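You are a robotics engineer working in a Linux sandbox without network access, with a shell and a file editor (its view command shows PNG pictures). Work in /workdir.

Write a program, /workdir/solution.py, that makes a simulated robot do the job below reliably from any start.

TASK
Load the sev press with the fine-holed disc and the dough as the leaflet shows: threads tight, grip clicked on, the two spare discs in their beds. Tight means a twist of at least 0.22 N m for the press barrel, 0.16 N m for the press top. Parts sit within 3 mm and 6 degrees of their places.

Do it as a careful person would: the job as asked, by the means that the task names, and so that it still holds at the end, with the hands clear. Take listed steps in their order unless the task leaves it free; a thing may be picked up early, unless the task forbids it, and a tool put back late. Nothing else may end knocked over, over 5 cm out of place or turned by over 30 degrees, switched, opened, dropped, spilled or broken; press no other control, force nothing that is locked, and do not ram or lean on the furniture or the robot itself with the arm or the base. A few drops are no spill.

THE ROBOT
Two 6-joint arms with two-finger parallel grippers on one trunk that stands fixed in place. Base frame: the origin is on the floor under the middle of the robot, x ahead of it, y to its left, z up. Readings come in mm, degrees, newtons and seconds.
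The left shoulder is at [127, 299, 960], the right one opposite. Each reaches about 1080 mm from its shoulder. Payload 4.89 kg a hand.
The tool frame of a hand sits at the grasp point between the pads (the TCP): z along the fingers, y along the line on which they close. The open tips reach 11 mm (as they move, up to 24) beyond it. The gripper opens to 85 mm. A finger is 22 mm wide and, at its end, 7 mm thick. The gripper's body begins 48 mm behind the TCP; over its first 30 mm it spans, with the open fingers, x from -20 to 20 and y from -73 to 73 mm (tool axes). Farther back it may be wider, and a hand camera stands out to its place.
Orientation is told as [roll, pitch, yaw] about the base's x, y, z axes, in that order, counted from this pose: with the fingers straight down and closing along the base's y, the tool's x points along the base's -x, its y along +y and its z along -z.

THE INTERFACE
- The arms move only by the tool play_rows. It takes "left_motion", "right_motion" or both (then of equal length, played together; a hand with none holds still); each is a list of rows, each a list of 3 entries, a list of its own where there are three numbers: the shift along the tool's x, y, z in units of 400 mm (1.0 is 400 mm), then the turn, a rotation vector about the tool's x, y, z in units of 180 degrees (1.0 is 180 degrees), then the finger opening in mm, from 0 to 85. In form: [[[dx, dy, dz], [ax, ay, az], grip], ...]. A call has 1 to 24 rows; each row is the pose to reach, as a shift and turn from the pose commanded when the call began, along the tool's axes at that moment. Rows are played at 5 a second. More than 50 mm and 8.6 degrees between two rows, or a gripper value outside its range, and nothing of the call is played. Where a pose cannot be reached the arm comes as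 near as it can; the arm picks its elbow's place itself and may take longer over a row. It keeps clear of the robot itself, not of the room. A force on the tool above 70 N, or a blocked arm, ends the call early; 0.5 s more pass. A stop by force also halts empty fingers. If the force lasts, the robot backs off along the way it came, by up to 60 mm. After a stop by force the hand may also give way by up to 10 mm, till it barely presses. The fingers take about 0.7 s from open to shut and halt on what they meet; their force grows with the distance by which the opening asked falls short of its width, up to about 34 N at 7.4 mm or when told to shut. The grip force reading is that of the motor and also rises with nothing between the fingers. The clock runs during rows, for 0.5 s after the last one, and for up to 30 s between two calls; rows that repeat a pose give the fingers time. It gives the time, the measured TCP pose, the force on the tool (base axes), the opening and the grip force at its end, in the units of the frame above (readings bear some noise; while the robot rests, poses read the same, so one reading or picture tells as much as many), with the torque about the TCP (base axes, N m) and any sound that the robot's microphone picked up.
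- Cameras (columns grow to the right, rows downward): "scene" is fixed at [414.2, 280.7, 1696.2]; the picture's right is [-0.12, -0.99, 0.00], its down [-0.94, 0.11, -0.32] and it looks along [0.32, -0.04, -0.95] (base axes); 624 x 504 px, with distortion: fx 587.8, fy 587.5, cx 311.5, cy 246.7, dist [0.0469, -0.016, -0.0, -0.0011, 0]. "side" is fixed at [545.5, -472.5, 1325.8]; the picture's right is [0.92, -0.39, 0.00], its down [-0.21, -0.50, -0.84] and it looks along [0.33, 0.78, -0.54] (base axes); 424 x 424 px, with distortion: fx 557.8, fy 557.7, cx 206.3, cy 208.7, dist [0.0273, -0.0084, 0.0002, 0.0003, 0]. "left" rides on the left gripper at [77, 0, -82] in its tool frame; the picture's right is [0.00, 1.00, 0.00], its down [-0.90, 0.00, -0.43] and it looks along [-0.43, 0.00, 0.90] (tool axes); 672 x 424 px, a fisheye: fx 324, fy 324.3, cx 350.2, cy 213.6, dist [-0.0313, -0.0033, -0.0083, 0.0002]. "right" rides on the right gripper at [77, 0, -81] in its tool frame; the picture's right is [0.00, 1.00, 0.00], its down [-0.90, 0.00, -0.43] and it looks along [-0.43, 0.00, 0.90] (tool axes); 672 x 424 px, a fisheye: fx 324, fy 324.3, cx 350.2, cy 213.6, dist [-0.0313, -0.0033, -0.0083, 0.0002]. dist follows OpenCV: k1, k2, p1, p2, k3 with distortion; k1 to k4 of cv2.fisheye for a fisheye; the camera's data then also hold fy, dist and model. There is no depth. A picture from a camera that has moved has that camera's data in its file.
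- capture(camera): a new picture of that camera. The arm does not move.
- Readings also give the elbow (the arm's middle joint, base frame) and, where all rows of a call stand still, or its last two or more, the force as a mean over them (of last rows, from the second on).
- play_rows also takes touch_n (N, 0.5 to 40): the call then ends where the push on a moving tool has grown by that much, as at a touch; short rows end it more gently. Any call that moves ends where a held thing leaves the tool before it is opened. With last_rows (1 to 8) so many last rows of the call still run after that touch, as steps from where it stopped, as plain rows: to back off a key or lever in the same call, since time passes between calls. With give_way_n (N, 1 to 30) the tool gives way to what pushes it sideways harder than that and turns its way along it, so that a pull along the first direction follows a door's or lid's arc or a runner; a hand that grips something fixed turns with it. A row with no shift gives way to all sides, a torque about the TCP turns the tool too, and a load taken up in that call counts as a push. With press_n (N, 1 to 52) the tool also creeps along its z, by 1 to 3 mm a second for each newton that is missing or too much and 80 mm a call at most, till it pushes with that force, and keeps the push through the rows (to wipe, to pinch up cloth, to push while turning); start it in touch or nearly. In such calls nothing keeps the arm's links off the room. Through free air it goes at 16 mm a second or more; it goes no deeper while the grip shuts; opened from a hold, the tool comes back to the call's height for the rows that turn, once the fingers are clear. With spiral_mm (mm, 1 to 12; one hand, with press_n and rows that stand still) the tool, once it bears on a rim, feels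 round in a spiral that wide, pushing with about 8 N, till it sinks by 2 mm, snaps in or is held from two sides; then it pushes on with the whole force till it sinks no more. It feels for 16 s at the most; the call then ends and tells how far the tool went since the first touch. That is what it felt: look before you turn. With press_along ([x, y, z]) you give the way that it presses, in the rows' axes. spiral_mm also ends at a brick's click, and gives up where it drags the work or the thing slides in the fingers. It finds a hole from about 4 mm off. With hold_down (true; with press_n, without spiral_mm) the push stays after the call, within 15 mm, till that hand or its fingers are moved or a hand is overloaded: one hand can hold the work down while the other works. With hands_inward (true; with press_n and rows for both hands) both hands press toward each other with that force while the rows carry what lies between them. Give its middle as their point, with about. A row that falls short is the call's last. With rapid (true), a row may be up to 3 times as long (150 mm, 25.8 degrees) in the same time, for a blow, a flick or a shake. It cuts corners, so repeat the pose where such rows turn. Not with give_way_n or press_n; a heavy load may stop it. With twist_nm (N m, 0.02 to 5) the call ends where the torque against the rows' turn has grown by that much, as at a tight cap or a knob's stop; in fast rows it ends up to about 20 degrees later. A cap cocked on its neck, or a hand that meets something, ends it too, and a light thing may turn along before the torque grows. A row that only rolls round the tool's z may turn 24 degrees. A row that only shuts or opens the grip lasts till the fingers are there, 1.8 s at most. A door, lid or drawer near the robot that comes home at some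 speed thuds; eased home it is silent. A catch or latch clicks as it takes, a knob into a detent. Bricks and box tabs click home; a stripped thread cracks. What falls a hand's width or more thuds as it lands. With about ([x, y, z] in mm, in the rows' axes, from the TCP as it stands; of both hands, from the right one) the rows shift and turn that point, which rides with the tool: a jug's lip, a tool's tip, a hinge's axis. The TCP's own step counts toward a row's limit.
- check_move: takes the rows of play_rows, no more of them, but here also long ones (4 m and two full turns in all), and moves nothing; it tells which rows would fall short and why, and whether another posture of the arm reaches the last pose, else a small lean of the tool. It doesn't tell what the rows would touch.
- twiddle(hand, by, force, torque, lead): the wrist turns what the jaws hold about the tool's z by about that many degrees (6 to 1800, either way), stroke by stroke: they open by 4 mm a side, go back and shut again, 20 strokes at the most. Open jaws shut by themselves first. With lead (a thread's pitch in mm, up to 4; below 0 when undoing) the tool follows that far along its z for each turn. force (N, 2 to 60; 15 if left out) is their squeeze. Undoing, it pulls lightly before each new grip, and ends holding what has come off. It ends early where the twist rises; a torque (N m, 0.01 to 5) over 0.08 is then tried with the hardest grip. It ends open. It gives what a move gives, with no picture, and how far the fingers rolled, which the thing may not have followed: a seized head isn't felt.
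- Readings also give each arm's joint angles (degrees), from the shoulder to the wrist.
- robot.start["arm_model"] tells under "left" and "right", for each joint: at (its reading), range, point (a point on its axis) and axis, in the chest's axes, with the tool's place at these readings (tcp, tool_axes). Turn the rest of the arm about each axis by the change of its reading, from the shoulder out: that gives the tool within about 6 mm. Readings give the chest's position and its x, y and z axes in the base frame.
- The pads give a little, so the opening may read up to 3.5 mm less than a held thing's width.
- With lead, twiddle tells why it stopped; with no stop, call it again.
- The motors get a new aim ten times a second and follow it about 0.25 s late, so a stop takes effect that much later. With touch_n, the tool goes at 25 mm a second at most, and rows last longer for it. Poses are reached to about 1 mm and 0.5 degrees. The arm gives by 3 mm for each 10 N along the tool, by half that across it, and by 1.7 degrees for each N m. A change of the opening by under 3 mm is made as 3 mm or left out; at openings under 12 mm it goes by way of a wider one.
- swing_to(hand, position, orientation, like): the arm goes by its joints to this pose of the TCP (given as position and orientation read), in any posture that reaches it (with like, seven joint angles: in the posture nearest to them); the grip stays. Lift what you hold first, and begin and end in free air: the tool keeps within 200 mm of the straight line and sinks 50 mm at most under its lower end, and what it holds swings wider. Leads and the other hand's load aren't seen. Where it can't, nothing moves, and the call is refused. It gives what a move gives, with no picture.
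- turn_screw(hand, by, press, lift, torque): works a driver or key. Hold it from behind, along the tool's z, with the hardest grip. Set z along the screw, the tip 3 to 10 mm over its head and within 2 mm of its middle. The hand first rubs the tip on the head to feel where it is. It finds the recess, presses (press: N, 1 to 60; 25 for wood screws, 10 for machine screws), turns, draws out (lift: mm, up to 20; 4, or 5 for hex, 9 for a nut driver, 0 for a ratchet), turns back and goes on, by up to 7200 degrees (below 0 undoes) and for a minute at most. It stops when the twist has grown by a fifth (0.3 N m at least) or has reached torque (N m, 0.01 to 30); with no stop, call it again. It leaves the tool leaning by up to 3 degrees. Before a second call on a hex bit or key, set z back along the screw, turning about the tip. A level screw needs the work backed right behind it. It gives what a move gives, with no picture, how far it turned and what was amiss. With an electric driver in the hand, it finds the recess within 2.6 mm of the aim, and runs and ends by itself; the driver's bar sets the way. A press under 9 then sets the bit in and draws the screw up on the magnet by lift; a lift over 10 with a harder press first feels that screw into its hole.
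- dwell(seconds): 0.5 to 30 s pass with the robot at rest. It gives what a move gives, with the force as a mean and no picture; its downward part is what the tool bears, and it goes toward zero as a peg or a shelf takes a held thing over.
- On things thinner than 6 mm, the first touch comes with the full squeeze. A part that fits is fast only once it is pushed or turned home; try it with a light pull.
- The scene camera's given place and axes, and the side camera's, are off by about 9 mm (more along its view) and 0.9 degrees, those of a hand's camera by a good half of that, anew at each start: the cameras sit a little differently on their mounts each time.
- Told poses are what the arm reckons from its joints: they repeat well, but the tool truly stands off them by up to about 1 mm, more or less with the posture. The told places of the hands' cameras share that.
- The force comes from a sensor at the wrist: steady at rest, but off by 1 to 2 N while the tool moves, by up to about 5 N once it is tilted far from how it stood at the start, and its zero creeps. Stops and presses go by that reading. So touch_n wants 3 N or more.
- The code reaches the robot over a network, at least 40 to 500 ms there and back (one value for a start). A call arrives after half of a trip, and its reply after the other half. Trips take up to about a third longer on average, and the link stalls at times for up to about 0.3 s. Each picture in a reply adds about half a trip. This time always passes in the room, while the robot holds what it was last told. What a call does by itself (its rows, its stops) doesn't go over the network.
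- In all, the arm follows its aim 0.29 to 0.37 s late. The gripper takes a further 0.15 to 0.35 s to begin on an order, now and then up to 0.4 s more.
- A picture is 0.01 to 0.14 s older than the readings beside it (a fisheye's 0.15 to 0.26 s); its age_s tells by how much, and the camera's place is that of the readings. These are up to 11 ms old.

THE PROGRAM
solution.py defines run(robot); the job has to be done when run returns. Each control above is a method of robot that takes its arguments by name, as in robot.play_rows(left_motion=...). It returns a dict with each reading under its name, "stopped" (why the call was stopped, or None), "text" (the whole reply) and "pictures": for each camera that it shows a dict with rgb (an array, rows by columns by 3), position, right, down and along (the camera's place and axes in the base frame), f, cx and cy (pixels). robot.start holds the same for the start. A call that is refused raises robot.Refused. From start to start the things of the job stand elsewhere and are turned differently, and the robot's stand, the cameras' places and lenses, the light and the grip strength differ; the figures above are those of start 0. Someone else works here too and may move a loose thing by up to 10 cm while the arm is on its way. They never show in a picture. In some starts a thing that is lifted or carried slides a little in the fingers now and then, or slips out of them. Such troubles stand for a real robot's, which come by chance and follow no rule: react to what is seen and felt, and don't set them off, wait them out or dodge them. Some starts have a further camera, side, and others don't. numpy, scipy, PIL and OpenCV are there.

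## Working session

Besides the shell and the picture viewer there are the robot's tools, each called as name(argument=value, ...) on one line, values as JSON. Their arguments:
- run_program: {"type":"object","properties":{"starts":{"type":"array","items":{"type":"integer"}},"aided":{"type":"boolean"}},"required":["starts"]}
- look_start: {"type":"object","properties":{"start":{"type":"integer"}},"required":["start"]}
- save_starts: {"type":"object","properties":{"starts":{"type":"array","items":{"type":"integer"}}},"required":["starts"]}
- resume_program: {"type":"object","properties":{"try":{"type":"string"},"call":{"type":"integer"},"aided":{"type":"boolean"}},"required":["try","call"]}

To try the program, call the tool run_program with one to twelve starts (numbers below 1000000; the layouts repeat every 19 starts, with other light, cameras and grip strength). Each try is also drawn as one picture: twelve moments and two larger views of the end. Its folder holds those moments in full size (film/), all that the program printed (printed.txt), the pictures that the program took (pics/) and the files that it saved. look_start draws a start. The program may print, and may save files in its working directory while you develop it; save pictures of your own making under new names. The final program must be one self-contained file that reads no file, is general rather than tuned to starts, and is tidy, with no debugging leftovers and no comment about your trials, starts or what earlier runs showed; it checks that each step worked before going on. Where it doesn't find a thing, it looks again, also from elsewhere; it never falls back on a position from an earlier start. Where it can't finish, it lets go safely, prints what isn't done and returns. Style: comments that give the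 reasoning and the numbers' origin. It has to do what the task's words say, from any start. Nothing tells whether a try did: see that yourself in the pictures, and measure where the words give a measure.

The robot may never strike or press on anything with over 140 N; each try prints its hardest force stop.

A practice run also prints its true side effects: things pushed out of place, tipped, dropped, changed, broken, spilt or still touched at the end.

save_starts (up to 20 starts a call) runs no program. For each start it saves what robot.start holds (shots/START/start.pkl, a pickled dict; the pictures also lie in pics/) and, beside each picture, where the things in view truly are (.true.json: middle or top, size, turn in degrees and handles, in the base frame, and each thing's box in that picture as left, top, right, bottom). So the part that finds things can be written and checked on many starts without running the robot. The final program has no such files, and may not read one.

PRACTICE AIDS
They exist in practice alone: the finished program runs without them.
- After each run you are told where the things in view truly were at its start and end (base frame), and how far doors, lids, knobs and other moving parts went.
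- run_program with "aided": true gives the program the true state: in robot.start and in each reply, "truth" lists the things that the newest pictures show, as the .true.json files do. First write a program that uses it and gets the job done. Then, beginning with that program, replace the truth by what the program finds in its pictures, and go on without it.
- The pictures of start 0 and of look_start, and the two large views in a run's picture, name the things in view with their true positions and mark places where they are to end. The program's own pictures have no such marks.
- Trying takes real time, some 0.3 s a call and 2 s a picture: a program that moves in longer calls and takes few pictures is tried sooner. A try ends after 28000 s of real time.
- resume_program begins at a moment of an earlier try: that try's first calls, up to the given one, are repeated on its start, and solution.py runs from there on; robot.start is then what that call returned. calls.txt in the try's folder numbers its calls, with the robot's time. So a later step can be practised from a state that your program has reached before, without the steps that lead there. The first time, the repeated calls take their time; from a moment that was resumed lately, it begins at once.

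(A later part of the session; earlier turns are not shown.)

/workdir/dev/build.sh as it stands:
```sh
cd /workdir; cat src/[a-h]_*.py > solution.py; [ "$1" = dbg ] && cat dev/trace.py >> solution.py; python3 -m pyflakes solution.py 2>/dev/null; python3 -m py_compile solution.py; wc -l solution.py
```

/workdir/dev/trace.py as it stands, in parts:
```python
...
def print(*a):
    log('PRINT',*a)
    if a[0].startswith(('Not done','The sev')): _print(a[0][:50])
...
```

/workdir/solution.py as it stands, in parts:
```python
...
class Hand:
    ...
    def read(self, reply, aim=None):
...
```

View /workdir/runs/080_start87/film.png

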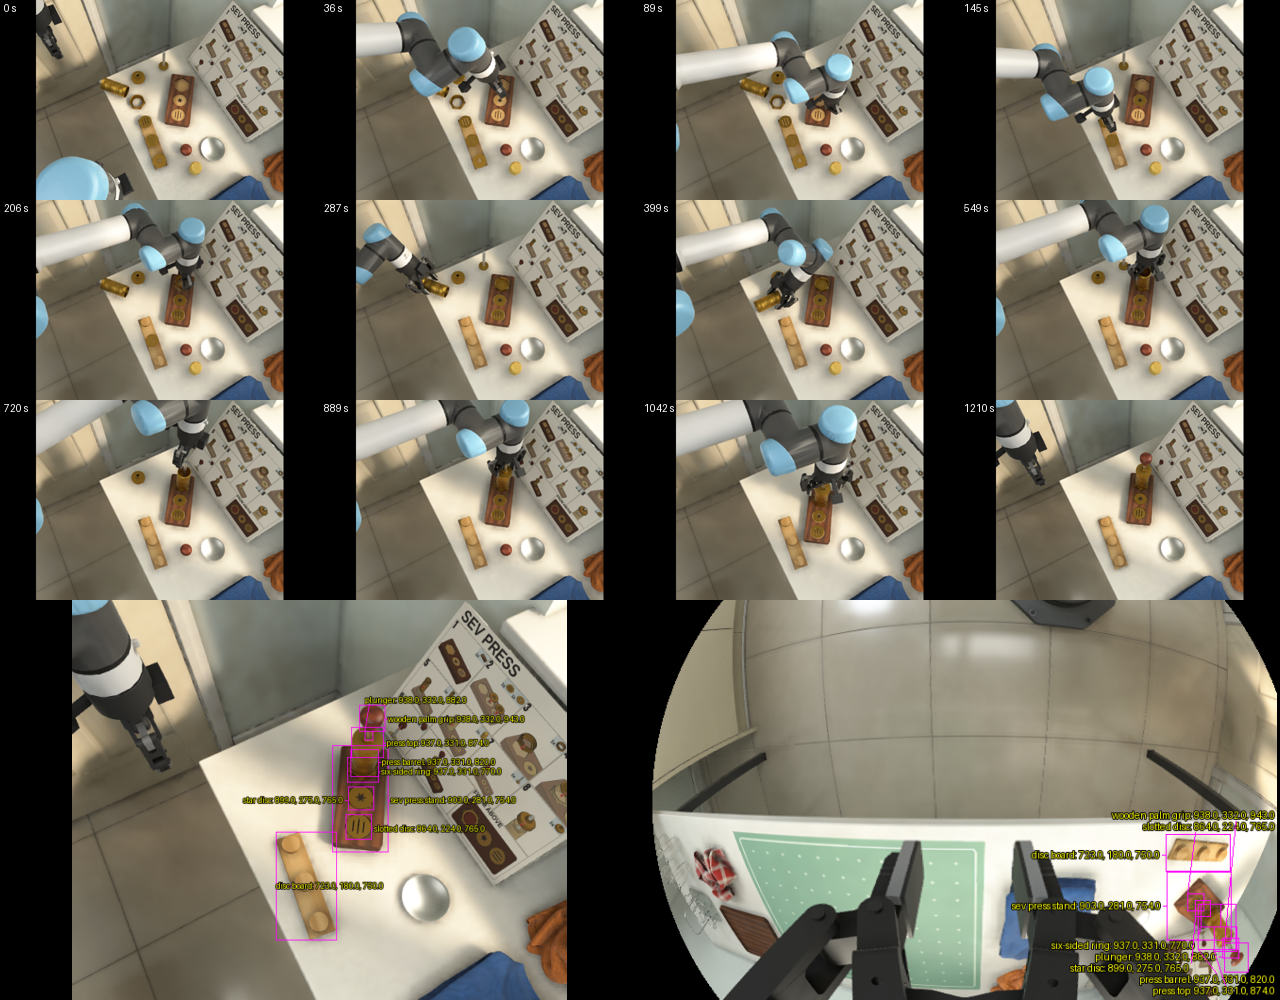

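```bash
cd /workdir && for s in 77 78 84; do echo "# $s"; grep -B9 "the top is not where" runs/080_start$s/log.txt | grep -v "look<look" | sed 's/  */ /g' | cut -c1-130; done
```

```text
# 77
[166] travel<look_from [776.5 467.7 888.9] [ 0.2 -0.2 60. ] F [-0.5 0. -0.1] T 0.0 w 85.2 0.1 
 > locate [2] barrel <[776.5 468.5 738.8] y120.0 t0.0> -> (<[776.8 467.5 738.8] y120.0 t0.0> 0.86) 0.0s
 > plan top [124] [18] 22 [1] -> (G(-50,0,0,0) <[776.8 467.5 838.8] y-0.0 t0.0>) 0.2s
[169] travel<look_from [895.3 483.5 807.8] [ 0. 0.1 -49.7] F [-0.1 -0.1 0.5] T 0.0 w 85.2 0.1 
 > locate [1] top <[895.3 483.8 738.8] y-0.0 t0.0> -> (<[900. 477.5 738.8] y-0.0 t0.0> 0.07) 0.0s
PRINT barrel into the ring: the top is not where it was
# 78
[169] travel<look_from [696.3 468.1 889.5] [ 0.3 0. 59.8] F [-0.1 -0.8 -0.6] T 0.0 w 85.3 0.1 
 > locate [2] barrel <[696.2 468.6 739.3] y150.0 t0.0> -> (<[696.8 468.6 739.3] y150.0 t0.0> 0.90) 0.0s
 > plan top [124] [18] 22 [1] -> (G(150,0,0,0) <[696.8 468.6 839.3] y-10.0 t0.0>) 0.2s
[172] travel<look_from [783. 460.8 806.4] [ 0.2 -0.2 150. ] F [ 0. -0.4 0.3] T 0.01 w 85.3 0.1 
 > locate [1] top <[783. 461.1 739.3] y-0.0 t0.0> -> (<[789. 463.9 739.3] y-0.0 t0.0> 0.15) 0.0s
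PRINT barrel into the ring: the top is not where it was
# 84
 > fit [2] plunger <[823.3 286.5 824.4] y-100.0 t0.0> -> (<[823.1 286.5 824.5] y-100.0 t0.0> 0.85) 0.0s
===== top over the rod t=790
 > plan top [124] [18] 86.00 [8] -> (G(40,0,0,0) <[823.1 286.5 865.9] y0.0 t0.0>) 0.2s
[421] travel<look_from [809.1 409.9 825.9] [ 0. 0.4 39.7] F [-1.3 -0.6 0.1] T 0.02 w 84.8 0.1 
[422] travel<look_from [809.4 410. 807. ] [ 0. 0.3 39.7] F [-1.1 -0.7 1. ] T 0.02 w 85.1 0.1 
 TRUE press top [895.0, 386.0, 753.0] -173.0 0 [740.0, 766.0]
 > locate [1] top <[809. 409.8 739.1] y-50.0 t0.0> -> (<[810.5 417.3 739.1] y-50.0 t0.0> 0.00) 0.0s
PRINT top over the rod: the top is not where it was
```

```bash
cd /workdir; python3 - <<'E'
import cv2
im=cv2.imread('start0/pics/000_scene.png'); print(im.shape)
cv2.imwrite('tmp/v.png',cv2.resize(im[:200,130:560],None,fx=3.2,fy=3.2,interpolation=cv2.INTER_CUBIC))
E
ls tmp/*leaf* pics/*leaf* 2>/dev/null
```

```text
(504, 624, 3)
```

View /workdir/tmp/v.png

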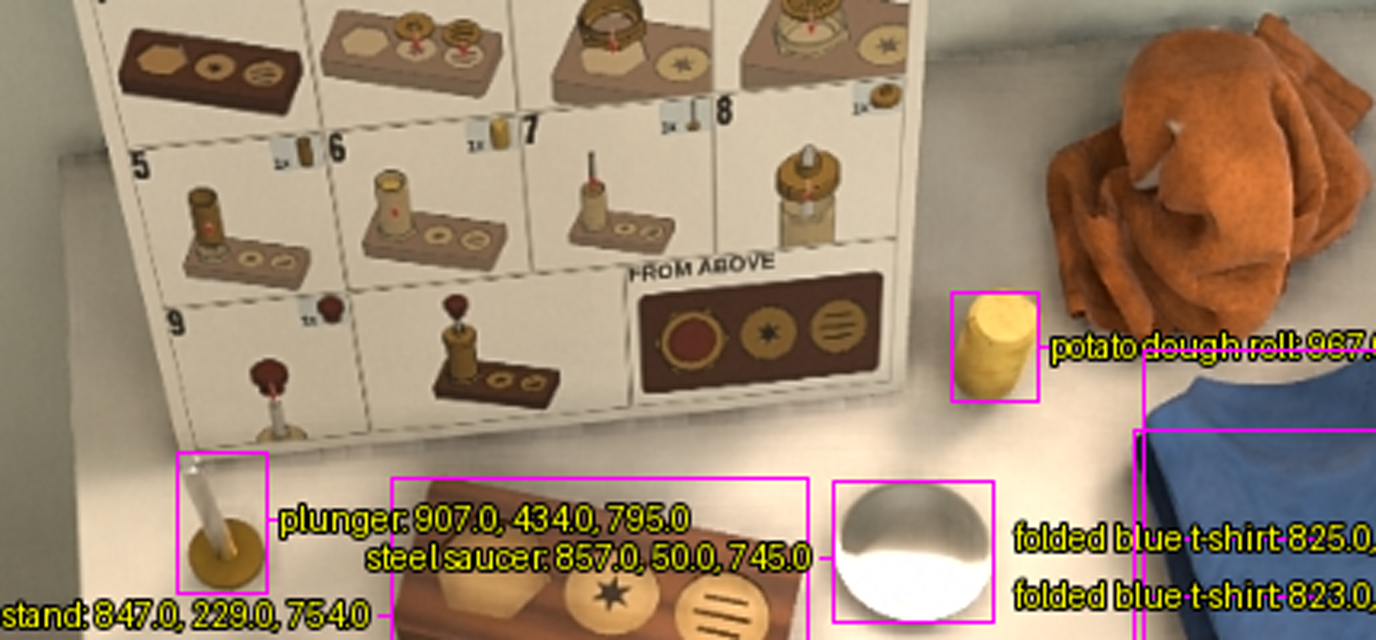

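```bash
cd /workdir && sh dev/build.sh && wc -l solution.py && python3 - <<'E'
import ast,re,collections
s=open('solution.py').read()
t=ast.parse(s)
names=collections.Counter(re.findall(r'[A-Za-z_][A-Za-z_0-9]*',s))
for n in ast.walk(t):
    if isinstance(n,(ast.FunctionDef,ast.ClassDef)) and names[n.name]<2: print('unused def',n.name)
for n in t.body:
    if isinstance(n,ast.Assign):
        for x in ast.walk(n.targets[0]):
            if isinstance(x,ast.Name) and names[x.id]<2: print('unused const',x.id)
    if isinstance(n,(ast.Import,ast.ImportFrom)):
        for a in n.names:
            if names[(a.asname or a.name)]<2: print('unused import',a.name)
for f in ast.walk(t):
    if isinstance(f,ast.FunctionDef):
        st=set();ld=set()
        for x in ast.walk(f):
            if isinstance(x,ast.Name):
                (st if isinstance(x.ctx,ast.Store) else ld).add(x.id)
        args={a.arg for a in f.args.args}
        u=(st|args)-ld-{'_','self'}
        if u: print(f.name,u)
E
grep -n -i "truth\|open(\|trace\|debug\|imwrite\|save\|trial\|start [0-9]" solution.py
```

```text
1846 solution.py
1846 solution.py
unused def run
unused def __matmul__
312:        def trace(loop):
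322:            points, onward = trace(loop)
331:            points, onward = trace(pose.of(rim))
1417:        for count, trial in enumerate([*map(target.spun, spins), *map(target.shifted, FEELING_OFFSETS)]):
1418:            tool = self.tool_at(trial)
```

run_program(starts=[88,89,90,91,92,93,94,95,96,97,98,99], aided=false)

```text
start 88: the program ran to its end; ended at 1215 s after 544 calls; force stops 0; side effects: none; picture: runs/081_start88/film.png
truly, at the start (base frame, mm): sev press stand middle [881.0, 284.0, 754.0], turned -93.0 degrees; six-sided ring middle [660.0, 389.0, 749.0], turned -175.0 degrees; fine-holed disc middle [769.0, 309.0, 761.0], turned -92.0 degrees; potato dough roll middle [654.0, 197.0, 770.0], turned -146.0 degrees; plunger middle [626.0, 513.0, 795.0], turned 137.0 degrees; star disc middle [767.0, 231.0, 761.0], turned -92.0 degrees; slotted disc middle [771.0, 387.0, 761.0], turned -92.0 degrees; press barrel middle [720.0, 542.0, 765.0], turned -74.0 degrees; press top middle [875.0, 471.0, 753.0], turned 93.0 degrees; wooden palm grip middle [673.0, 65.0, 759.0], turned 84.0 degrees; folded blue t-shirt middle [825.0, -128.0, 771.0], turned -89.0 degrees; folded blue t-shirt middle [823.0, -125.0, 750.0], turned -91.0 degrees; steel saucer middle [857.0, 100.0, 745.0], turned 180.0 degrees; disc board middle [769.0, 309.0, 750.0], turned -92.0 degrees
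truly, at the end (base frame, mm): sev press stand middle [881.0, 282.0, 754.0], turned -92.0 degrees; six-sided ring middle [884.0, 343.0, 770.0], turned -156.0 degrees; fine-holed disc middle [883.0, 343.0, 766.0], turned -88.0 degrees; potato dough roll middle [884.0, 343.0, 797.0], turned -128.0 degrees; plunger middle [884.0, 343.0, 882.0], turned 146.0 degrees; star disc middle [881.0, 275.0, 765.0], turned -92.0 degrees; slotted disc middle [879.0, 214.0, 765.0], turned -92.0 degrees; press barrel middle [884.0, 343.0, 820.0], turned -40.0 degrees; press top middle [884.0, 343.0, 874.0], turned 101.0 degrees; wooden palm grip middle [884.0, 343.0, 943.0], turned 93.0 degrees; disc board middle [769.0, 309.0, 750.0], turned -92.0 degrees
The sev press is loaded.

start 89: the program ran to its end; ended at 1220 s after 562 calls; force stops 0; side effects: none; picture: runs/081_start89/film.png
truly, at the start (base frame, mm): sev press stand middle [830.0, 294.0, 754.0], turned -78.0 degrees; six-sided ring middle [643.0, 391.0, 749.0], turned 160.0 degrees; fine-holed disc middle [684.0, 175.0, 761.0], turned -98.0 degrees; potato dough roll middle [927.0, 100.0, 770.0], turned -9.0 degrees; plunger middle [923.0, 481.0, 795.0], turned 155.0 degrees; star disc middle [673.0, 98.0, 761.0], turned -98.0 degrees; slotted disc middle [694.0, 253.0, 761.0], turned -98.0 degrees; press barrel middle [735.0, 486.0, 792.0], turned -163.0 degrees; press top middle [833.0, 495.0, 753.0], turned -142.0 degrees; wooden palm grip middle [766.0, 136.0, 759.0], turned 78.0 degrees; folded blue t-shirt middle [825.0, -128.0, 771.0], turned -89.0 degrees; disc board middle [684.0, 175.0, 750.0], turned -98.0 degrees; folded blue t-shirt middle [823.0, -125.0, 750.0],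 turned -91.0 degrees
truly, at the end (base frame, mm): sev press stand middle [830.0, 294.0, 754.0], turned -78.0 degrees; six-sided ring middle [817.0, 353.0, 770.0], turned 158.0 degrees; fine-holed disc middle [818.0, 354.0, 766.0], turned 173.0 degrees; potato dough roll middle [816.0, 352.0, 797.0], turned 2.0 degrees; plunger middle [818.0, 353.0, 882.0], turned 152.0 degrees; star disc middle [831.0, 285.0, 765.0], turned 165.0 degrees; slotted disc middle [845.0, 226.0, 765.0], turned -79.0 degrees; press barrel middle [817.0, 353.0, 820.0], turned -175.0 degrees; press top middle [817.0, 353.0, 874.0], turned -144.0 degrees; wooden palm grip middle [818.0, 353.0, 943.0], turned 171.0 degrees; disc board middle [684.0, 175.0, 750.0], turned -98.0 degrees
grip onto the rod: the hand did not arrive (stopped in row 5 (left hand): the held thing left the tool; the commanded pose is now the measured one)
grip onto the rod: the grip is not in its place
The sev press is loaded.

start 90: the program ran to its end; ended at 1110 s after 563 calls; force stops 0; side effects: none; picture: runs/081_start90/film.png
truly, at the start (base frame, mm): sev press stand middle [851.0, 235.0, 754.0], turned 69.0 degrees; six-sided ring middle [620.0, 306.0, 749.0], turned 145.0 degrees; fine-holed disc middle [685.0, 139.0, 761.0], turned -80.0 degrees; potato dough roll middle [638.0, -17.0, 770.0], turned -103.0 degrees; plunger middle [660.0, 417.0, 795.0], turned -87.0 degrees; star disc middle [698.0, 62.0, 761.0], turned -80.0 degrees; slotted disc middle [672.0, 216.0, 761.0], turned -80.0 degrees; press barrel middle [768.0, 431.0, 765.0], turned 169.0 degrees; press top middle [914.0, 440.0, 753.0], turned -155.0 degrees; wooden palm grip middle [766.0, 13.0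, 759.0], turned -9.0 degrees; disc board middle [685.0, 139.0, 750.0], turned -80.0 degrees; folded blue t-shirt middle [825.0, -178.0, 771.0], turned -89.0 degrees; folded blue t-shirt middle [823.0, -175.0, 750.0], turned -91.0 degrees; steel saucer middle [857.0, 50.0, 745.0], turned 180.0 degrees
truly, at the end (base frame, mm): sev press stand middle [851.0, 235.0, 754.0], turned 69.0 degrees; six-sided ring middle [829.0, 178.0, 770.0], turned 125.0 degrees; fine-holed disc middle [829.0, 178.0, 766.0], turned 5.0 degrees; potato dough roll middle [830.0, 178.0, 797.0], turned -12.0 degrees; plunger middle [830.0, 177.0, 882.0], turned -83.0 degrees; star disc middle [854.0, 242.0, 765.0], turned 8.0 degrees; slotted disc middle [876.0, 299.0, 765.0], turned -110.0 degrees; press barrel middle [829.0, 178.0, 820.0], turned 111.0 degrees; press top middle [829.0, 178.0, 874.0], turned -151.0 degrees; wooden palm grip middle [830.0, 177.0, 943.0], turned -1.0 degrees; disc board middle [685.0, 139.0, 750.0], turned -80.0 degrees
barrel into the ring: the barrel was not set down
barrel into the ring: the barrel is not in its place
dough into the barrel: the jaws did not get hold of the dough
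dough into the barrel: the dough is not in its place
The sev press is loaded.

start 91: the program ran to its end; ended at 1340 s after 669 calls; force stops 0; side effects: none; picture: runs/081_start91/film.png
truly, at the start (base frame, mm): sev press stand middle [857.0, 229.0, 754.0], turned -94.0 degrees; six-sided ring middle [697.0, 379.0, 749.0], turned -63.0 degrees; fine-holed disc middle [747.0, 173.0, 761.0], turned -90.0 degrees; potato dough roll middle [987.0, 20.0, 770.0], turned 157.0 degrees; plunger middle [973.0, 351.0, 795.0], turned 99.0 degrees; star disc middle [747.0, 95.0, 761.0], turned -90.0 degrees; slotted disc middle [747.0, 251.0, 761.0], turned -90.0 degrees; press barrel middle [948.0, 445.0, 765.0], turned -44.0 degrees; press top middle [795.0, 399.0, 753.0], turned -22.0 degrees; wooden palm grip middle [687.0, -14.0, 759.0], turned 103.0 degrees; folded blue t-shirt middle [875.0, -178.0, 771.0], turned -89.0 degrees; folded blue t-shirt middle [873.0, -175.0, 750.0], turned -91.0 degrees; disc board middle [747.0, 173.0, 750.0], turned -90.0 degrees; steel saucer middle [907.0, 50.0, 745.0], turned 180.0 degrees
truly, at the end (base frame, mm): sev press stand middle [857.0, 229.0, 754.0], turned -94.0 degrees; six-sided ring middle [861.0, 290.0, 770.0], turned -37.0 degrees; fine-holed disc middle [861.0, 290.0, 766.0], turned -167.0 degrees; potato dough roll middle [854.0, 290.0, 887.0], turned -172.0 degrees; plunger middle [973.0, 351.0, 795.0], turned 99.0 degrees; star disc middle [857.0, 221.0, 765.0], turned -93.0 degrees; slotted disc middle [853.0, 160.0, 765.0], turned -93.0 degrees; press barrel middle [861.0, 290.0, 820.0], turned -53.0 degrees; press top middle [795.0, 399.0, 753.0], turned -22.0 degrees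; wooden palm grip middle [687.0, -14.0, 759.0], turned 103.0 degrees; disc board middle [747.0, 173.0, 750.0], turned -90.0 degrees
ring into the stand: the ring did not come up
ring into the stand: the ring is not in its place
barrel into the ring: the barrel was not set down
barrel into the ring: the barrel is not in its place
dough into the barrel: the dough is not in its place
dough into the barrel: there is no room to take the dough
dough into the barrel: the dough cannot be freed
dough into the barrel: the dough is not in its place
dough into the barrel: there is no room to take the dough
dough into the barrel: the dough cannot be freed
dough into the barrel: the dough is not in its place
dough into the barrel: there is no room to take the dough
dough into the barrel: the dough cannot be freed
dough into the barrel: the dough is not in its place
dough into the barrel: there is no room to take the dough
dough into the barrel: the dough cannot be freed
dough into the barrel: the dough is not in its place
dough into the barrel: there is no room to take the dough
dough into the barrel: the dough cannot be freed
dough into the barrel: the dough is not in its place
dough into the barrel: there is no room to take the dough
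dough into the barrel: the dough cannot be freed
dough into the barrel: the dough is not in its place
dough into the barrel: there is no room to take the dough
dough into the barrel: the dough cannot be freed
dough into the barrel: the dough is not in its place
Not done: dough into the barrel; plunger into the barrel; plunger down onto the dough; top over the rod; top screwed tight; grip onto the rod; grip clicked on; stand back in its place

start 92: the program ran to its end; ended at 1110 s after 471 calls; force stops 0; side effects: none; picture: runs/081_start92/film.png
truly, at the start (base frame, mm): sev press stand middle [801.0, 234.0, 754.0], turned -95.0 degrees; six-sided ring middle [659.0, 370.0, 749.0], turned -93.0 degrees; fine-holed disc middle [679.0, 178.0, 761.0], turned -91.0 degrees; potato dough roll middle [808.0, 4.0, 770.0], turned -85.0 degrees; plunger middle [889.0, 506.0, 795.0], turned 48.0 degrees; star disc middle [678.0, 100.0, 761.0], turned -91.0 degrees; slotted disc middle [680.0, 256.0, 761.0], turned -91.0 degrees; press barrel middle [763.0, 495.0, 765.0], turned -61.0 degrees; press top middle [800.0, 401.0, 753.0], turned -51.0 degrees; wooden palm grip middle [767.0, 70.0, 759.0], turned -27.0 degrees; disc board middle [679.0, 178.0, 750.0], turned -91.0 degrees; folded blue t-shirt middle [825.0, -178.0, 771.0], turned -89.0 degrees; steel saucer middle [857.0, 50.0, 745.0], turned 180.0 degrees; folded blue t-shirt middle [823.0, -175.0, 750.0], turned -91.0 degrees
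truly, at the end (base frame, mm): sev press stand middle [802.0, 234.0, 754.0], turned -95.0 degrees; six-sided ring middle [807.0, 295.0, 770.0], turned -99.0 degrees; fine-holed disc middle [808.0, 295.0, 766.0], turned 0.0 degrees; potato dough roll middle [808.0, 294.0, 797.0], turned -72.0 degrees; plunger middle [807.0, 295.0, 882.0], turned 49.0 degrees; star disc middle [800.0, 228.0, 765.0], turned -95.0 degrees; slotted disc middle [795.0, 166.0, 765.0], turned -96.0 degrees; press barrel middle [807.0, 295.0, 820.0], turned -43.0 degrees; press top middle [807.0, 295.0, 874.0], turned 16.0 degrees; wooden palm grip middle [807.0, 295.0, 943.0], turned -73.0 degrees; disc board middle [679.0, 178.0, 750.0], turned -91.0 degrees
The sev press is loaded.

start 93: the program ran to its end; ended at 1019 s after 508 calls; force stops 0; side effects: none; picture: runs/081_start93/film.png
truly, at the start (base frame, mm): sev press stand middle [850.0, 221.0, 754.0], turned -90.0 degrees; six-sided ring middle [716.0, 338.0, 749.0], turned -56.0 degrees; fine-holed disc middle [747.0, 171.0, 761.0], turned -91.0 degrees; potato dough roll middle [740.0, 13.0, 770.0], turned -41.0 degrees; plunger middle [958.0, 138.0, 795.0], turned 86.0 degrees; star disc middle [745.0, 93.0, 761.0], turned -91.0 degrees; slotted disc middle [748.0, 249.0, 761.0], turned -91.0 degrees; press barrel middle [709.0, 462.0, 765.0], turned 90.0 degrees; press top middle [834.0, 414.0, 753.0], turned 165.0 degrees; wooden palm grip middle [677.0, 214.0, 759.0], turned 170.0 degrees; folded blue t-shirt middle [875.0, -178.0, 771.0], turned -89.0 degrees; folded blue t-shirt middle [873.0, -175.0, 750.0], turned -91.0 degrees; disc board middle [747.0, 171.0, 750.0], turned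 -91.0 degrees; steel saucer middle [907.0, 50.0, 745.0], turned 180.0 degrees
truly, at the end (base frame, mm): sev press stand middle [850.0, 220.0, 754.0], turned -90.0 degrees; six-sided ring middle [850.0, 281.0, 770.0], turned -34.0 degrees; fine-holed disc middle [851.0, 282.0, 766.0], turned -86.0 degrees; potato dough roll middle [850.0, 282.0, 797.0], turned -11.0 degrees; plunger middle [851.0, 280.0, 882.0], turned 101.0 degrees; star disc middle [849.0, 213.0, 765.0], turned -151.0 degrees; slotted disc middle [849.0, 152.0, 765.0], turned -91.0 degrees; press barrel middle [850.0, 281.0, 820.0], turned 33.0 degrees; press top middle [850.0, 281.0, 874.0], turned 170.0 degrees; wooden palm grip middle [851.0, 280.0, 943.0], turned 179.0 degrees; disc board middle [747.0, 171.0, 750.0], turned -91.0 degrees
dough into the barrel: the dough is not where it was
dough into the barrel: the dough is not in its place
The sev press is loaded.

start 94: the program ran to its end; ended at 1015 s after 520 calls; force stops 0; side effects: none; picture: runs/081_start94/film.png
truly, at the start (base frame, mm): sev press stand middle [891.0, 242.0, 754.0], turned -95.0 degrees; six-sided ring middle [1006.0, 395.0, 749.0], turned 57.0 degrees; fine-holed disc middle [774.0, 147.0, 761.0], turned -83.0 degrees; potato dough roll middle [886.0, 78.0, 770.0], turned 82.0 degrees; plunger middle [997.0, 236.0, 795.0], turned -174.0 degrees; star disc middle [783.0, 70.0, 761.0], turned -83.0 degrees; slotted disc middle [764.0, 225.0, 761.0], turned -83.0 degrees; press barrel middle [828.0, 482.0, 765.0], turned -50.0 degrees; press top middle [783.0, 366.0, 753.0], turned -104.0 degrees; wooden palm grip middle [859.0, -8.0, 759.0], turned -72.0 degrees; disc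 board middle [774.0, 147.0, 750.0], turned -83.0 degrees; folded blue t-shirt middle [925.0, -178.0, 771.0], turned -89.0 degrees
truly, at the end (base frame, mm): sev press stand middle [891.0, 242.0, 754.0], turned -95.0 degrees; six-sided ring middle [896.0, 302.0, 770.0], turned 82.0 degrees; fine-holed disc middle [897.0, 302.0, 766.0], turned -2.0 degrees; potato dough roll middle [895.0, 303.0, 797.0], turned 42.0 degrees; plunger middle [897.0, 302.0, 882.0], turned -172.0 degrees; star disc middle [891.0, 235.0, 765.0], turned -95.0 degrees; slotted disc middle [885.0, 173.0, 765.0], turned -95.0 degrees; press barrel middle [896.0, 302.0, 820.0], turned 172.0 degrees; press top middle [896.0, 302.0, 874.0], turned -102.0 degrees; wooden palm grip middle [897.0, 302.0, 943.0], turned -7.0 degrees; disc board middle [774.0, 147.0, 750.0], turned -83.0 degrees
The sev press is loaded.

start 95: the program ran to its end; ended at 983 s after 453 calls; force stops 0; side effects: none; picture: runs/081_start95/film.png
truly, at the start (base frame, mm): sev press stand middle [847.0, 229.0, 754.0], turned -110.0 degrees; six-sided ring middle [711.0, 439.0, 749.0], turned 24.0 degrees; fine-holed disc middle [660.0, 250.0, 761.0], turned -98.0 degrees; potato dough roll middle [967.0, -14.0, 770.0], turned -101.0 degrees; plunger middle [906.0, 434.0, 795.0], turned 168.0 degrees; star disc middle [649.0, 172.0, 761.0], turned -98.0 degrees; slotted disc middle [671.0, 327.0, 761.0], turned -98.0 degrees; press barrel middle [627.0, 462.0, 765.0], turned -13.0 degrees; press top middle [811.0, 424.0, 753.0], turned 51.0 degrees; wooden palm grip middle [703.0, 8.0, 759.0], turned -36.0 degrees; disc board middle [660.0, 250.0, 750.0], turned -98.0 degrees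; folded blue t-shirt middle [825.0, -178.0, 771.0], turned -89.0 degrees; folded blue t-shirt middle [823.0, -175.0, 750.0], turned -91.0 degrees; steel saucer middle [857.0, 50.0, 745.0], turned 180.0 degrees
truly, at the end (base frame, mm): sev press stand middle [847.0, 229.0, 754.0], turned -110.0 degrees; six-sided ring middle [868.0, 287.0, 770.0], turned 66.0 degrees; fine-holed disc middle [868.0, 287.0, 766.0], turned -172.0 degrees; potato dough roll middle [868.0, 287.0, 797.0], turned -82.0 degrees; plunger middle [869.0, 286.0, 882.0], turned 177.0 degrees; star disc middle [845.0, 224.0, 765.0], turned -170.0 degrees; slotted disc middle [824.0, 165.0, 765.0], turned -113.0 degrees; press barrel middle [868.0, 287.0, 820.0], turned -23.0 degrees; press top middle [868.0, 287.0, 874.0], turned 61.0 degrees; wooden palm grip middle [869.0, 286.0, 943.0], turned -26.0 degrees; disc board middle [660.0, 250.0, 750.0], turned -98.0 degrees
The sev press is loaded.

start 96: the program ran to its end; ended at 856 s after 434 calls; force stops 0; side effects: none; picture: runs/081_start96/film.png
truly, at the start (base frame, mm): sev press stand middle [831.0, 295.0, 754.0], turned -91.0 degrees; six-sided ring middle [684.0, 351.0, 749.0], turned -124.0 degrees; fine-holed disc middle [694.0, 161.0, 761.0], turned -90.0 degrees; potato dough roll middle [763.0, 103.0, 770.0], turned 13.0 degrees; plunger middle [928.0, 373.0, 795.0], turned -52.0 degrees; star disc middle [694.0, 83.0, 761.0], turned -90.0 degrees; slotted disc middle [694.0, 239.0, 761.0], turned -90.0 degrees; press barrel middle [788.0, 496.0, 765.0], turned -9.0 degrees; press top middle [896.0, 483.0, 753.0], turned 111.0 degrees; wooden palm grip middle [615.0, 108.0, 759.0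], turned 126.0 degrees; disc board middle [694.0, 161.0, 750.0], turned -90.0 degrees; folded blue t-shirt middle [825.0, -128.0, 771.0], turned -89.0 degrees; folded blue t-shirt middle [823.0, -125.0, 750.0], turned -91.0 degrees; steel saucer middle [857.0, 100.0, 745.0], turned 180.0 degrees
truly, at the end (base frame, mm): sev press stand middle [831.0, 295.0, 754.0], turned -91.0 degrees; six-sided ring middle [832.0, 356.0, 770.0], turned -155.0 degrees; fine-holed disc middle [832.0, 357.0, 766.0], turned -103.0 degrees; potato dough roll middle [832.0, 357.0, 797.0], turned 18.0 degrees; plunger middle [833.0, 356.0, 882.0], turned -42.0 degrees; star disc middle [830.0, 289.0, 765.0], turned -92.0 degrees; slotted disc middle [829.0, 227.0, 765.0], turned -91.0 degrees; press barrel middle [832.0, 356.0, 820.0], turned 178.0 degrees; press top middle [832.0, 356.0, 874.0], turned 122.0 degrees; wooden palm grip middle [833.0, 356.0, 943.0], turned 132.0 degrees; disc board middle [694.0, 161.0, 750.0], turned -90.0 degrees
The sev press is loaded.

start 97: the program ran to its end; ended at 1131 s after 516 calls; force stops 0; side effects: none; picture: runs/081_start97/film.png
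truly, at the start (base frame, mm): sev press stand middle [831.0, 284.0, 754.0], turned -73.0 degrees; six-sided ring middle [693.0, 368.0, 749.0], turned 1.0 degrees; fine-holed disc middle [693.0, 203.0, 761.0], turned -79.0 degrees; potato dough roll middle [891.0, 128.0, 770.0], turned -94.0 degrees; plunger middle [872.0, 476.0, 795.0], turned 61.0 degrees; star disc middle [708.0, 127.0, 761.0], turned -79.0 degrees; slotted disc middle [678.0, 280.0, 761.0], turned -79.0 degrees; press barrel middle [668.0, 486.0, 765.0], turned 109.0 degrees; press top middle [783.0, 461.0, 753.0], turned -30.0 degrees; wooden palm grip middle [717.0, -7.0, 759.0], turned -122.0 degrees; disc board middle [693.0, 203.0, 750.0], turned -79.0 degrees; folded blue t-shirt middle [825.0, -178.0, 771.0], turned -89.0 degrees; folded blue t-shirt middle [823.0, -175.0, 750.0], turned -91.0 degrees; steel saucer middle [857.0, 50.0, 745.0], turned 180.0 degrees
truly, at the end (base frame, mm): sev press stand middle [831.0, 284.0, 754.0], turned -73.0 degrees; six-sided ring middle [813.0, 342.0, 770.0], turned -17.0 degrees; fine-holed disc middle [814.0, 343.0, 766.0], turned -75.0 degrees; potato dough roll middle [814.0, 342.0, 797.0], turned -64.0 degrees; plunger middle [813.0, 342.0, 882.0], turned 68.0 degrees; star disc middle [834.0, 276.0, 765.0], turned -13.0 degrees; slotted disc middle [852.0, 219.0, 765.0], turned -73.0 degrees; press barrel middle [813.0, 342.0, 820.0], turned -33.0 degrees; press top middle [813.0, 342.0, 874.0], turned 7.0 degrees; wooden palm grip middle [813.0, 342.0, 943.0], turned -85.0 degrees; disc board middle [693.0, 203.0, 750.0], turned -79.0 degrees
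star disc into its bed: the hand did not arrive (stopped in row 4 (left hand): the held thing left the tool; the commanded pose is now the measured one)
star disc into its bed: the star disc is not in its place
ring into the stand: the ring is not where it was
ring into the stand: the ring is not in its place
The sev press is loaded.

start 98: the program ran to its end; ended at 904 s after 448 calls; force stops 0; side effects: none; picture: runs/081_start98/film.png
truly, at the start (base frame, mm): sev press stand middle [834.0, 268.0, 754.0], turned 123.0 degrees; six-sided ring middle [661.0, 348.0, 749.0], turned -37.0 degrees; fine-holed disc middle [692.0, 185.0, 761.0], turned -90.0 degrees; potato dough roll middle [622.0, 165.0, 770.0], turned 66.0 degrees; plunger middle [909.0, 440.0, 795.0], turned 72.0 degrees; star disc middle [692.0, 107.0, 761.0], turned -90.0 degrees; slotted disc middle [692.0, 263.0, 761.0], turned -90.0 degrees; press barrel middle [716.0, 480.0, 765.0], turned -107.0 degrees; press top middle [836.0, 464.0, 753.0], turned -92.0 degrees; wooden palm grip middle [739.0, -2.0, 759.0], turned 75.0 degrees; disc board middle [692.0, 185.0, 750.0], turned -90.0 degrees; steel saucer middle [857.0, 50.0, 745.0], turned 180.0 degrees; folded blue t-shirt middle [825.0, -178.0, 771.0], turned -89.0 degrees; folded blue t-shirt middle [823.0, -175.0, 750.0], turned -91.0 degrees
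truly, at the end (base frame, mm): sev press stand middle [834.0, 268.0, 754.0], turned 123.0 degrees; six-sided ring middle [867.0, 217.0, 770.0], turned -61.0 degrees; fine-holed disc middle [866.0, 217.0, 766.0], turned -91.0 degrees; potato dough roll middle [868.0, 216.0, 797.0], turned 79.0 degrees; plunger middle [867.0, 217.0, 882.0], turned 70.0 degrees; star disc middle [830.0, 276.0, 765.0], turned -177.0 degrees; slotted disc middle [796.0, 325.0, 765.0], turned -57.0 degrees; press barrel middle [867.0, 217.0, 820.0], turned 169.0 degrees; press top middle [867.0, 217.0, 874.0], turned -95.0 degrees; wooden palm grip middle [867.0, 217.0, 943.0], turned 78.0 degrees; disc board middle [692.0, 185.0, 750.0], turned -90.0 degrees
The sev press is loaded.

start 99: the program ran to its end; ended at 1133 s after 538 calls; force stops 0; side effects: none; picture: runs/081_start99/film.png
truly, at the start (base frame, mm): sev press stand middle [853.0, 237.0, 754.0], turned -120.0 degrees; six-sided ring middle [649.0, 323.0, 749.0], turned 63.0 degrees; fine-holed disc middle [672.0, 158.0, 761.0], turned -74.0 degrees; potato dough roll middle [930.0, 70.0, 770.0], turned -12.0 degrees; plunger middle [942.0, 477.0, 795.0], turned -158.0 degrees; star disc middle [694.0, 83.0, 761.0], turned -74.0 degrees; slotted disc middle [651.0, 233.0, 761.0], turned -74.0 degrees; press barrel middle [647.0, 455.0, 765.0], turned -133.0 degrees; press top middle [763.0, 449.0, 753.0], turned 0.0 degrees; wooden palm grip middle [744.0, -22.0, 759.0], turned 95.0 degrees; disc board middle [672.0, 158.0, 750.0], turned -74.0 degrees; folded blue t-shirt middle [825.0, -178.0, 771.0], turned -89.0 degrees; steel saucer middle [857.0, 50.0, 745.0], turned 180.0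 degrees
truly, at the end (base frame, mm): sev press stand middle [853.0, 237.0, 754.0], turned -120.0 degrees; six-sided ring middle [884.0, 289.0, 770.0], turned 56.0 degrees; fine-holed disc middle [884.0, 288.0, 766.0], turned -12.0 degrees; potato dough roll middle [884.0, 291.0, 797.0], turned -2.0 degrees; plunger middle [885.0, 289.0, 882.0], turned -163.0 degrees; star disc middle [850.0, 230.0, 765.0], turned 0.0 degrees; slotted disc middle [817.0, 178.0, 765.0], turned 60.0 degrees; press barrel middle [884.0, 289.0, 820.0], turned -14.0 degrees; press top middle [884.0, 289.0, 874.0], turned 3.0 degrees; wooden palm grip middle [885.0, 289.0, 943.0], turned 166.0 degrees; disc board middle [672.0, 158.0, 750.0], turned -74.0 degrees
barrel into the ring: the hand did not arrive (stopped in row 7 (left hand): the held thing left the tool; the commanded pose is now the measured one)
barrel into the ring: the barrel is not in its place
plunger down onto the dough: the plunger is not in its place
top over the rod: the hand did not arrive (stopped in row 8 (left hand): the held thing left the tool; the commanded pose is now the measured one)
top over the rod: the top is not in its place
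The sev press is loaded.
```

View /workdir/runs/081_start91/film.png

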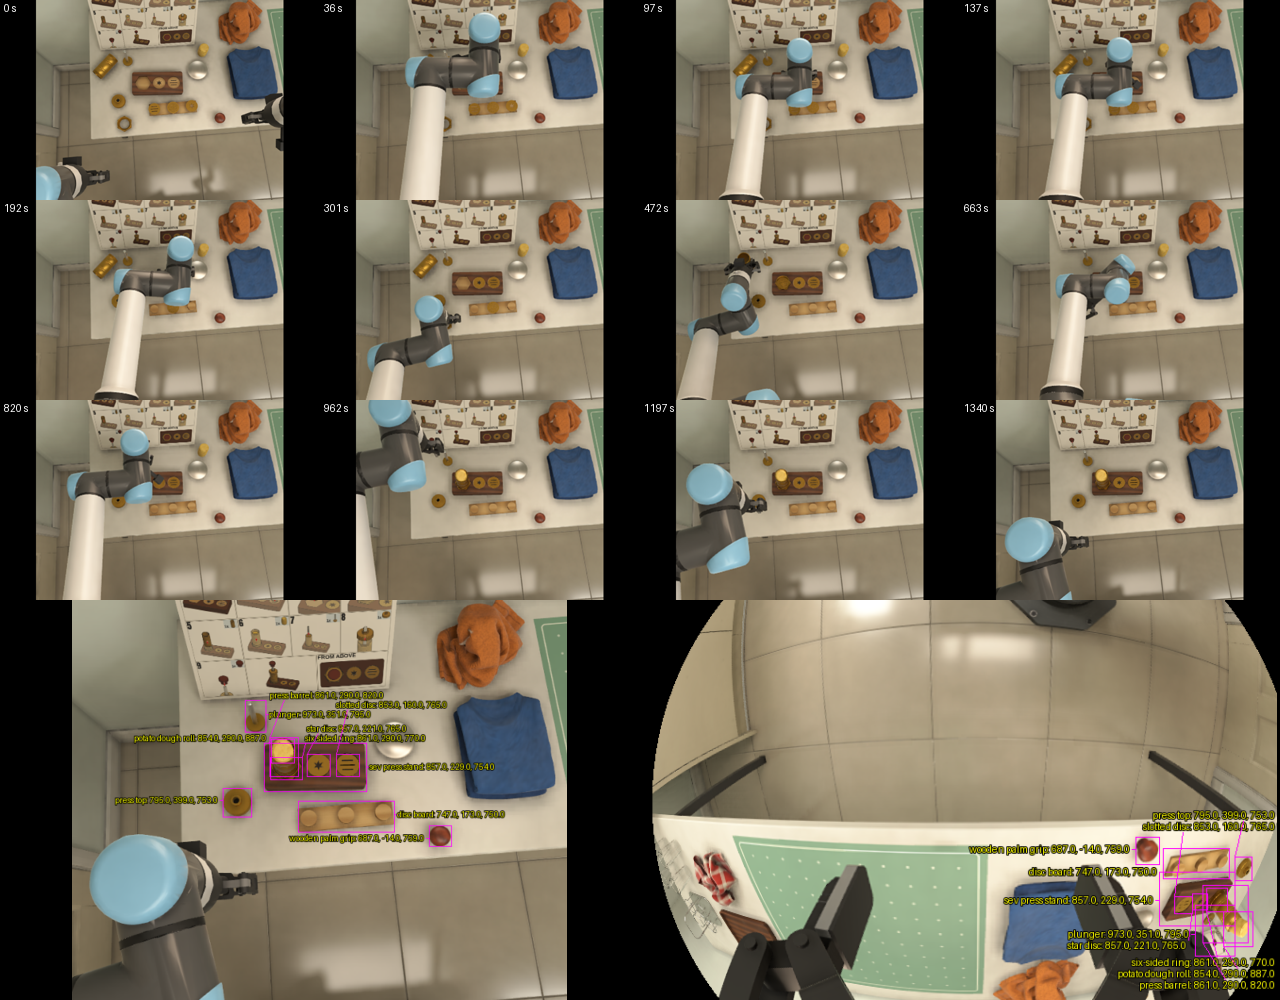

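```bash
cd /workdir && ls runs/081_start91 && ls runs/081_start91/pics | wc -l && grep -n -i "dough" src/*.py
```

```text
calls.txt
film
film.png
pics
printed.txt
solution.py
294
src/b_parts.py:39:BARREL_HEIGHT, DOUGH_HEIGHT, PLUNGER_HEIGHT, TOP_HEIGHT, GRIP_HEIGHT = 105.0, 60.0, 110.0, 26.0, 38.0
src/b_parts.py:50:DOUGH = Part("dough", [lathe((17, 0), (19.5, 4.5), (20.3, 30), (19.5, 57.5), (15.5, DOUGH_HEIGHT))])
src/b_parts.py:51:SQUEEZED_DOUGH = DOUGH._replace(solids=[DOUGH.solids[0] * (1, 0.92, 1)])
src/d_find.py:6:LYING_TILT = {"barrel": 90.0, "dough": 90.0, "plunger": 98.6, "grip": 71.0}
src/d_find.py:7:ENDS_ALIKE = ("barrel", "dough")
src/d_find.py:102:    yellowness stays under 0.3; brass has 0.4 to 0.6, the dough a little less. The grip has a redness
src/g_work.py:8:         "dough": Hold(37.4, 42, 10),  # 3 mm short of its width; see `pinch`
src/g_work.py:13:LYING_HOLDS = {"barrel": Hold(49.5, 66, 8), "dough": Hold(37.4, 33, 7), "plunger": Hold(12, 62, 7),
src/g_work.py:15:OTHER_LYING_HEIGHTS = {"barrel": (40, 88, 17), "dough": (15, 45), "plunger": (42, 24, 85)}  # for tight spots
src/g_work.py:46:    """The opening with which the jaws go round a part; more round the soft dough and the thin rod."""
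src/g_work.py:61:        self.loose = [*DISCS.values(), RING, BARREL, DOUGH, PLUNGER, TOP, GRIP]
src/g_work.py:281:        if part is DOUGH:
src/g_work.py:292:        """Closes lightly on the dough and tells whether that will bear its weight, which takes 1.4 N. It
src/g_work.py:396:        if self.held is DOUGH:
src/g_work.py:410:        self.in_hand = slid_to(view, SQUEEZED_DOUGH if part is DOUGH else part, hand.pose, self.in_hand)
src/g_work.py:437:                hand.lower_to(tool.p[2] - (3 if self.held is DOUGH else 5))
src/g_work.py:454:            # The lightly held dough slides in the jaws sooner than it is felt.
src/g_work.py:455:            hand.lower_to(tool.p[2] - (2 if part is DOUGH else 6))
src/g_work.py:456:        if not (hand.stopped or part is DOUGH) or not self.holding():
src/h_job.py:8:PLUNGER_SEAT = BARREL_SEAT + DOUGH_HEIGHT
src/h_job.py:9:PLUNGER_LEFT_AT = PLUNGER_SEAT + 12  # clear of the dough, even if the rod has slid in the jaws
src/h_job.py:81:    def check_dough(self):
src/h_job.py:82:        """Looks down the bore for the dough's upper end. The hand is beside it, which needs no more reach."""
src/h_job.py:84:        self.scene.points["seat"] = self.in_press(BARREL_RIM - 30).of(surface(DOUGH))  # it might have stuck
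src/h_job.py:87:        _, match = locate([view], Part("dough's end", [circle(19.5, DOUGH_HEIGHT - 1)]), seat, 3)
src/h_job.py:89:            raise Trouble("the dough is not in its place")
src/h_job.py:90:        self.accept(DOUGH, seat)
src/h_job.py:165:    def load_dough(self):
src/h_job.py:166:        # The rim would wedge the tips shut on the dough, so they stop 4 mm above it.
src/h_job.py:167:        depth = HOLDS["dough"].height - HOLDS["dough"].past - 7
src/h_job.py:168:        target = self.fetch(DOUGH, self.in_press(BARREL_RIM - depth), depth + 20)
src/h_job.py:218:        """The click takes more force than the plunger's fit and the dough bear, so the right hand holds
src/h_job.py:276:            Step("dough into the barrel", self.load_dough, self.check_dough),
src/h_job.py:278:            Step("plunger down onto the dough", self.push_plunger, at(PLUNGER, PLUNGER_SEAT, buried=6)),
```

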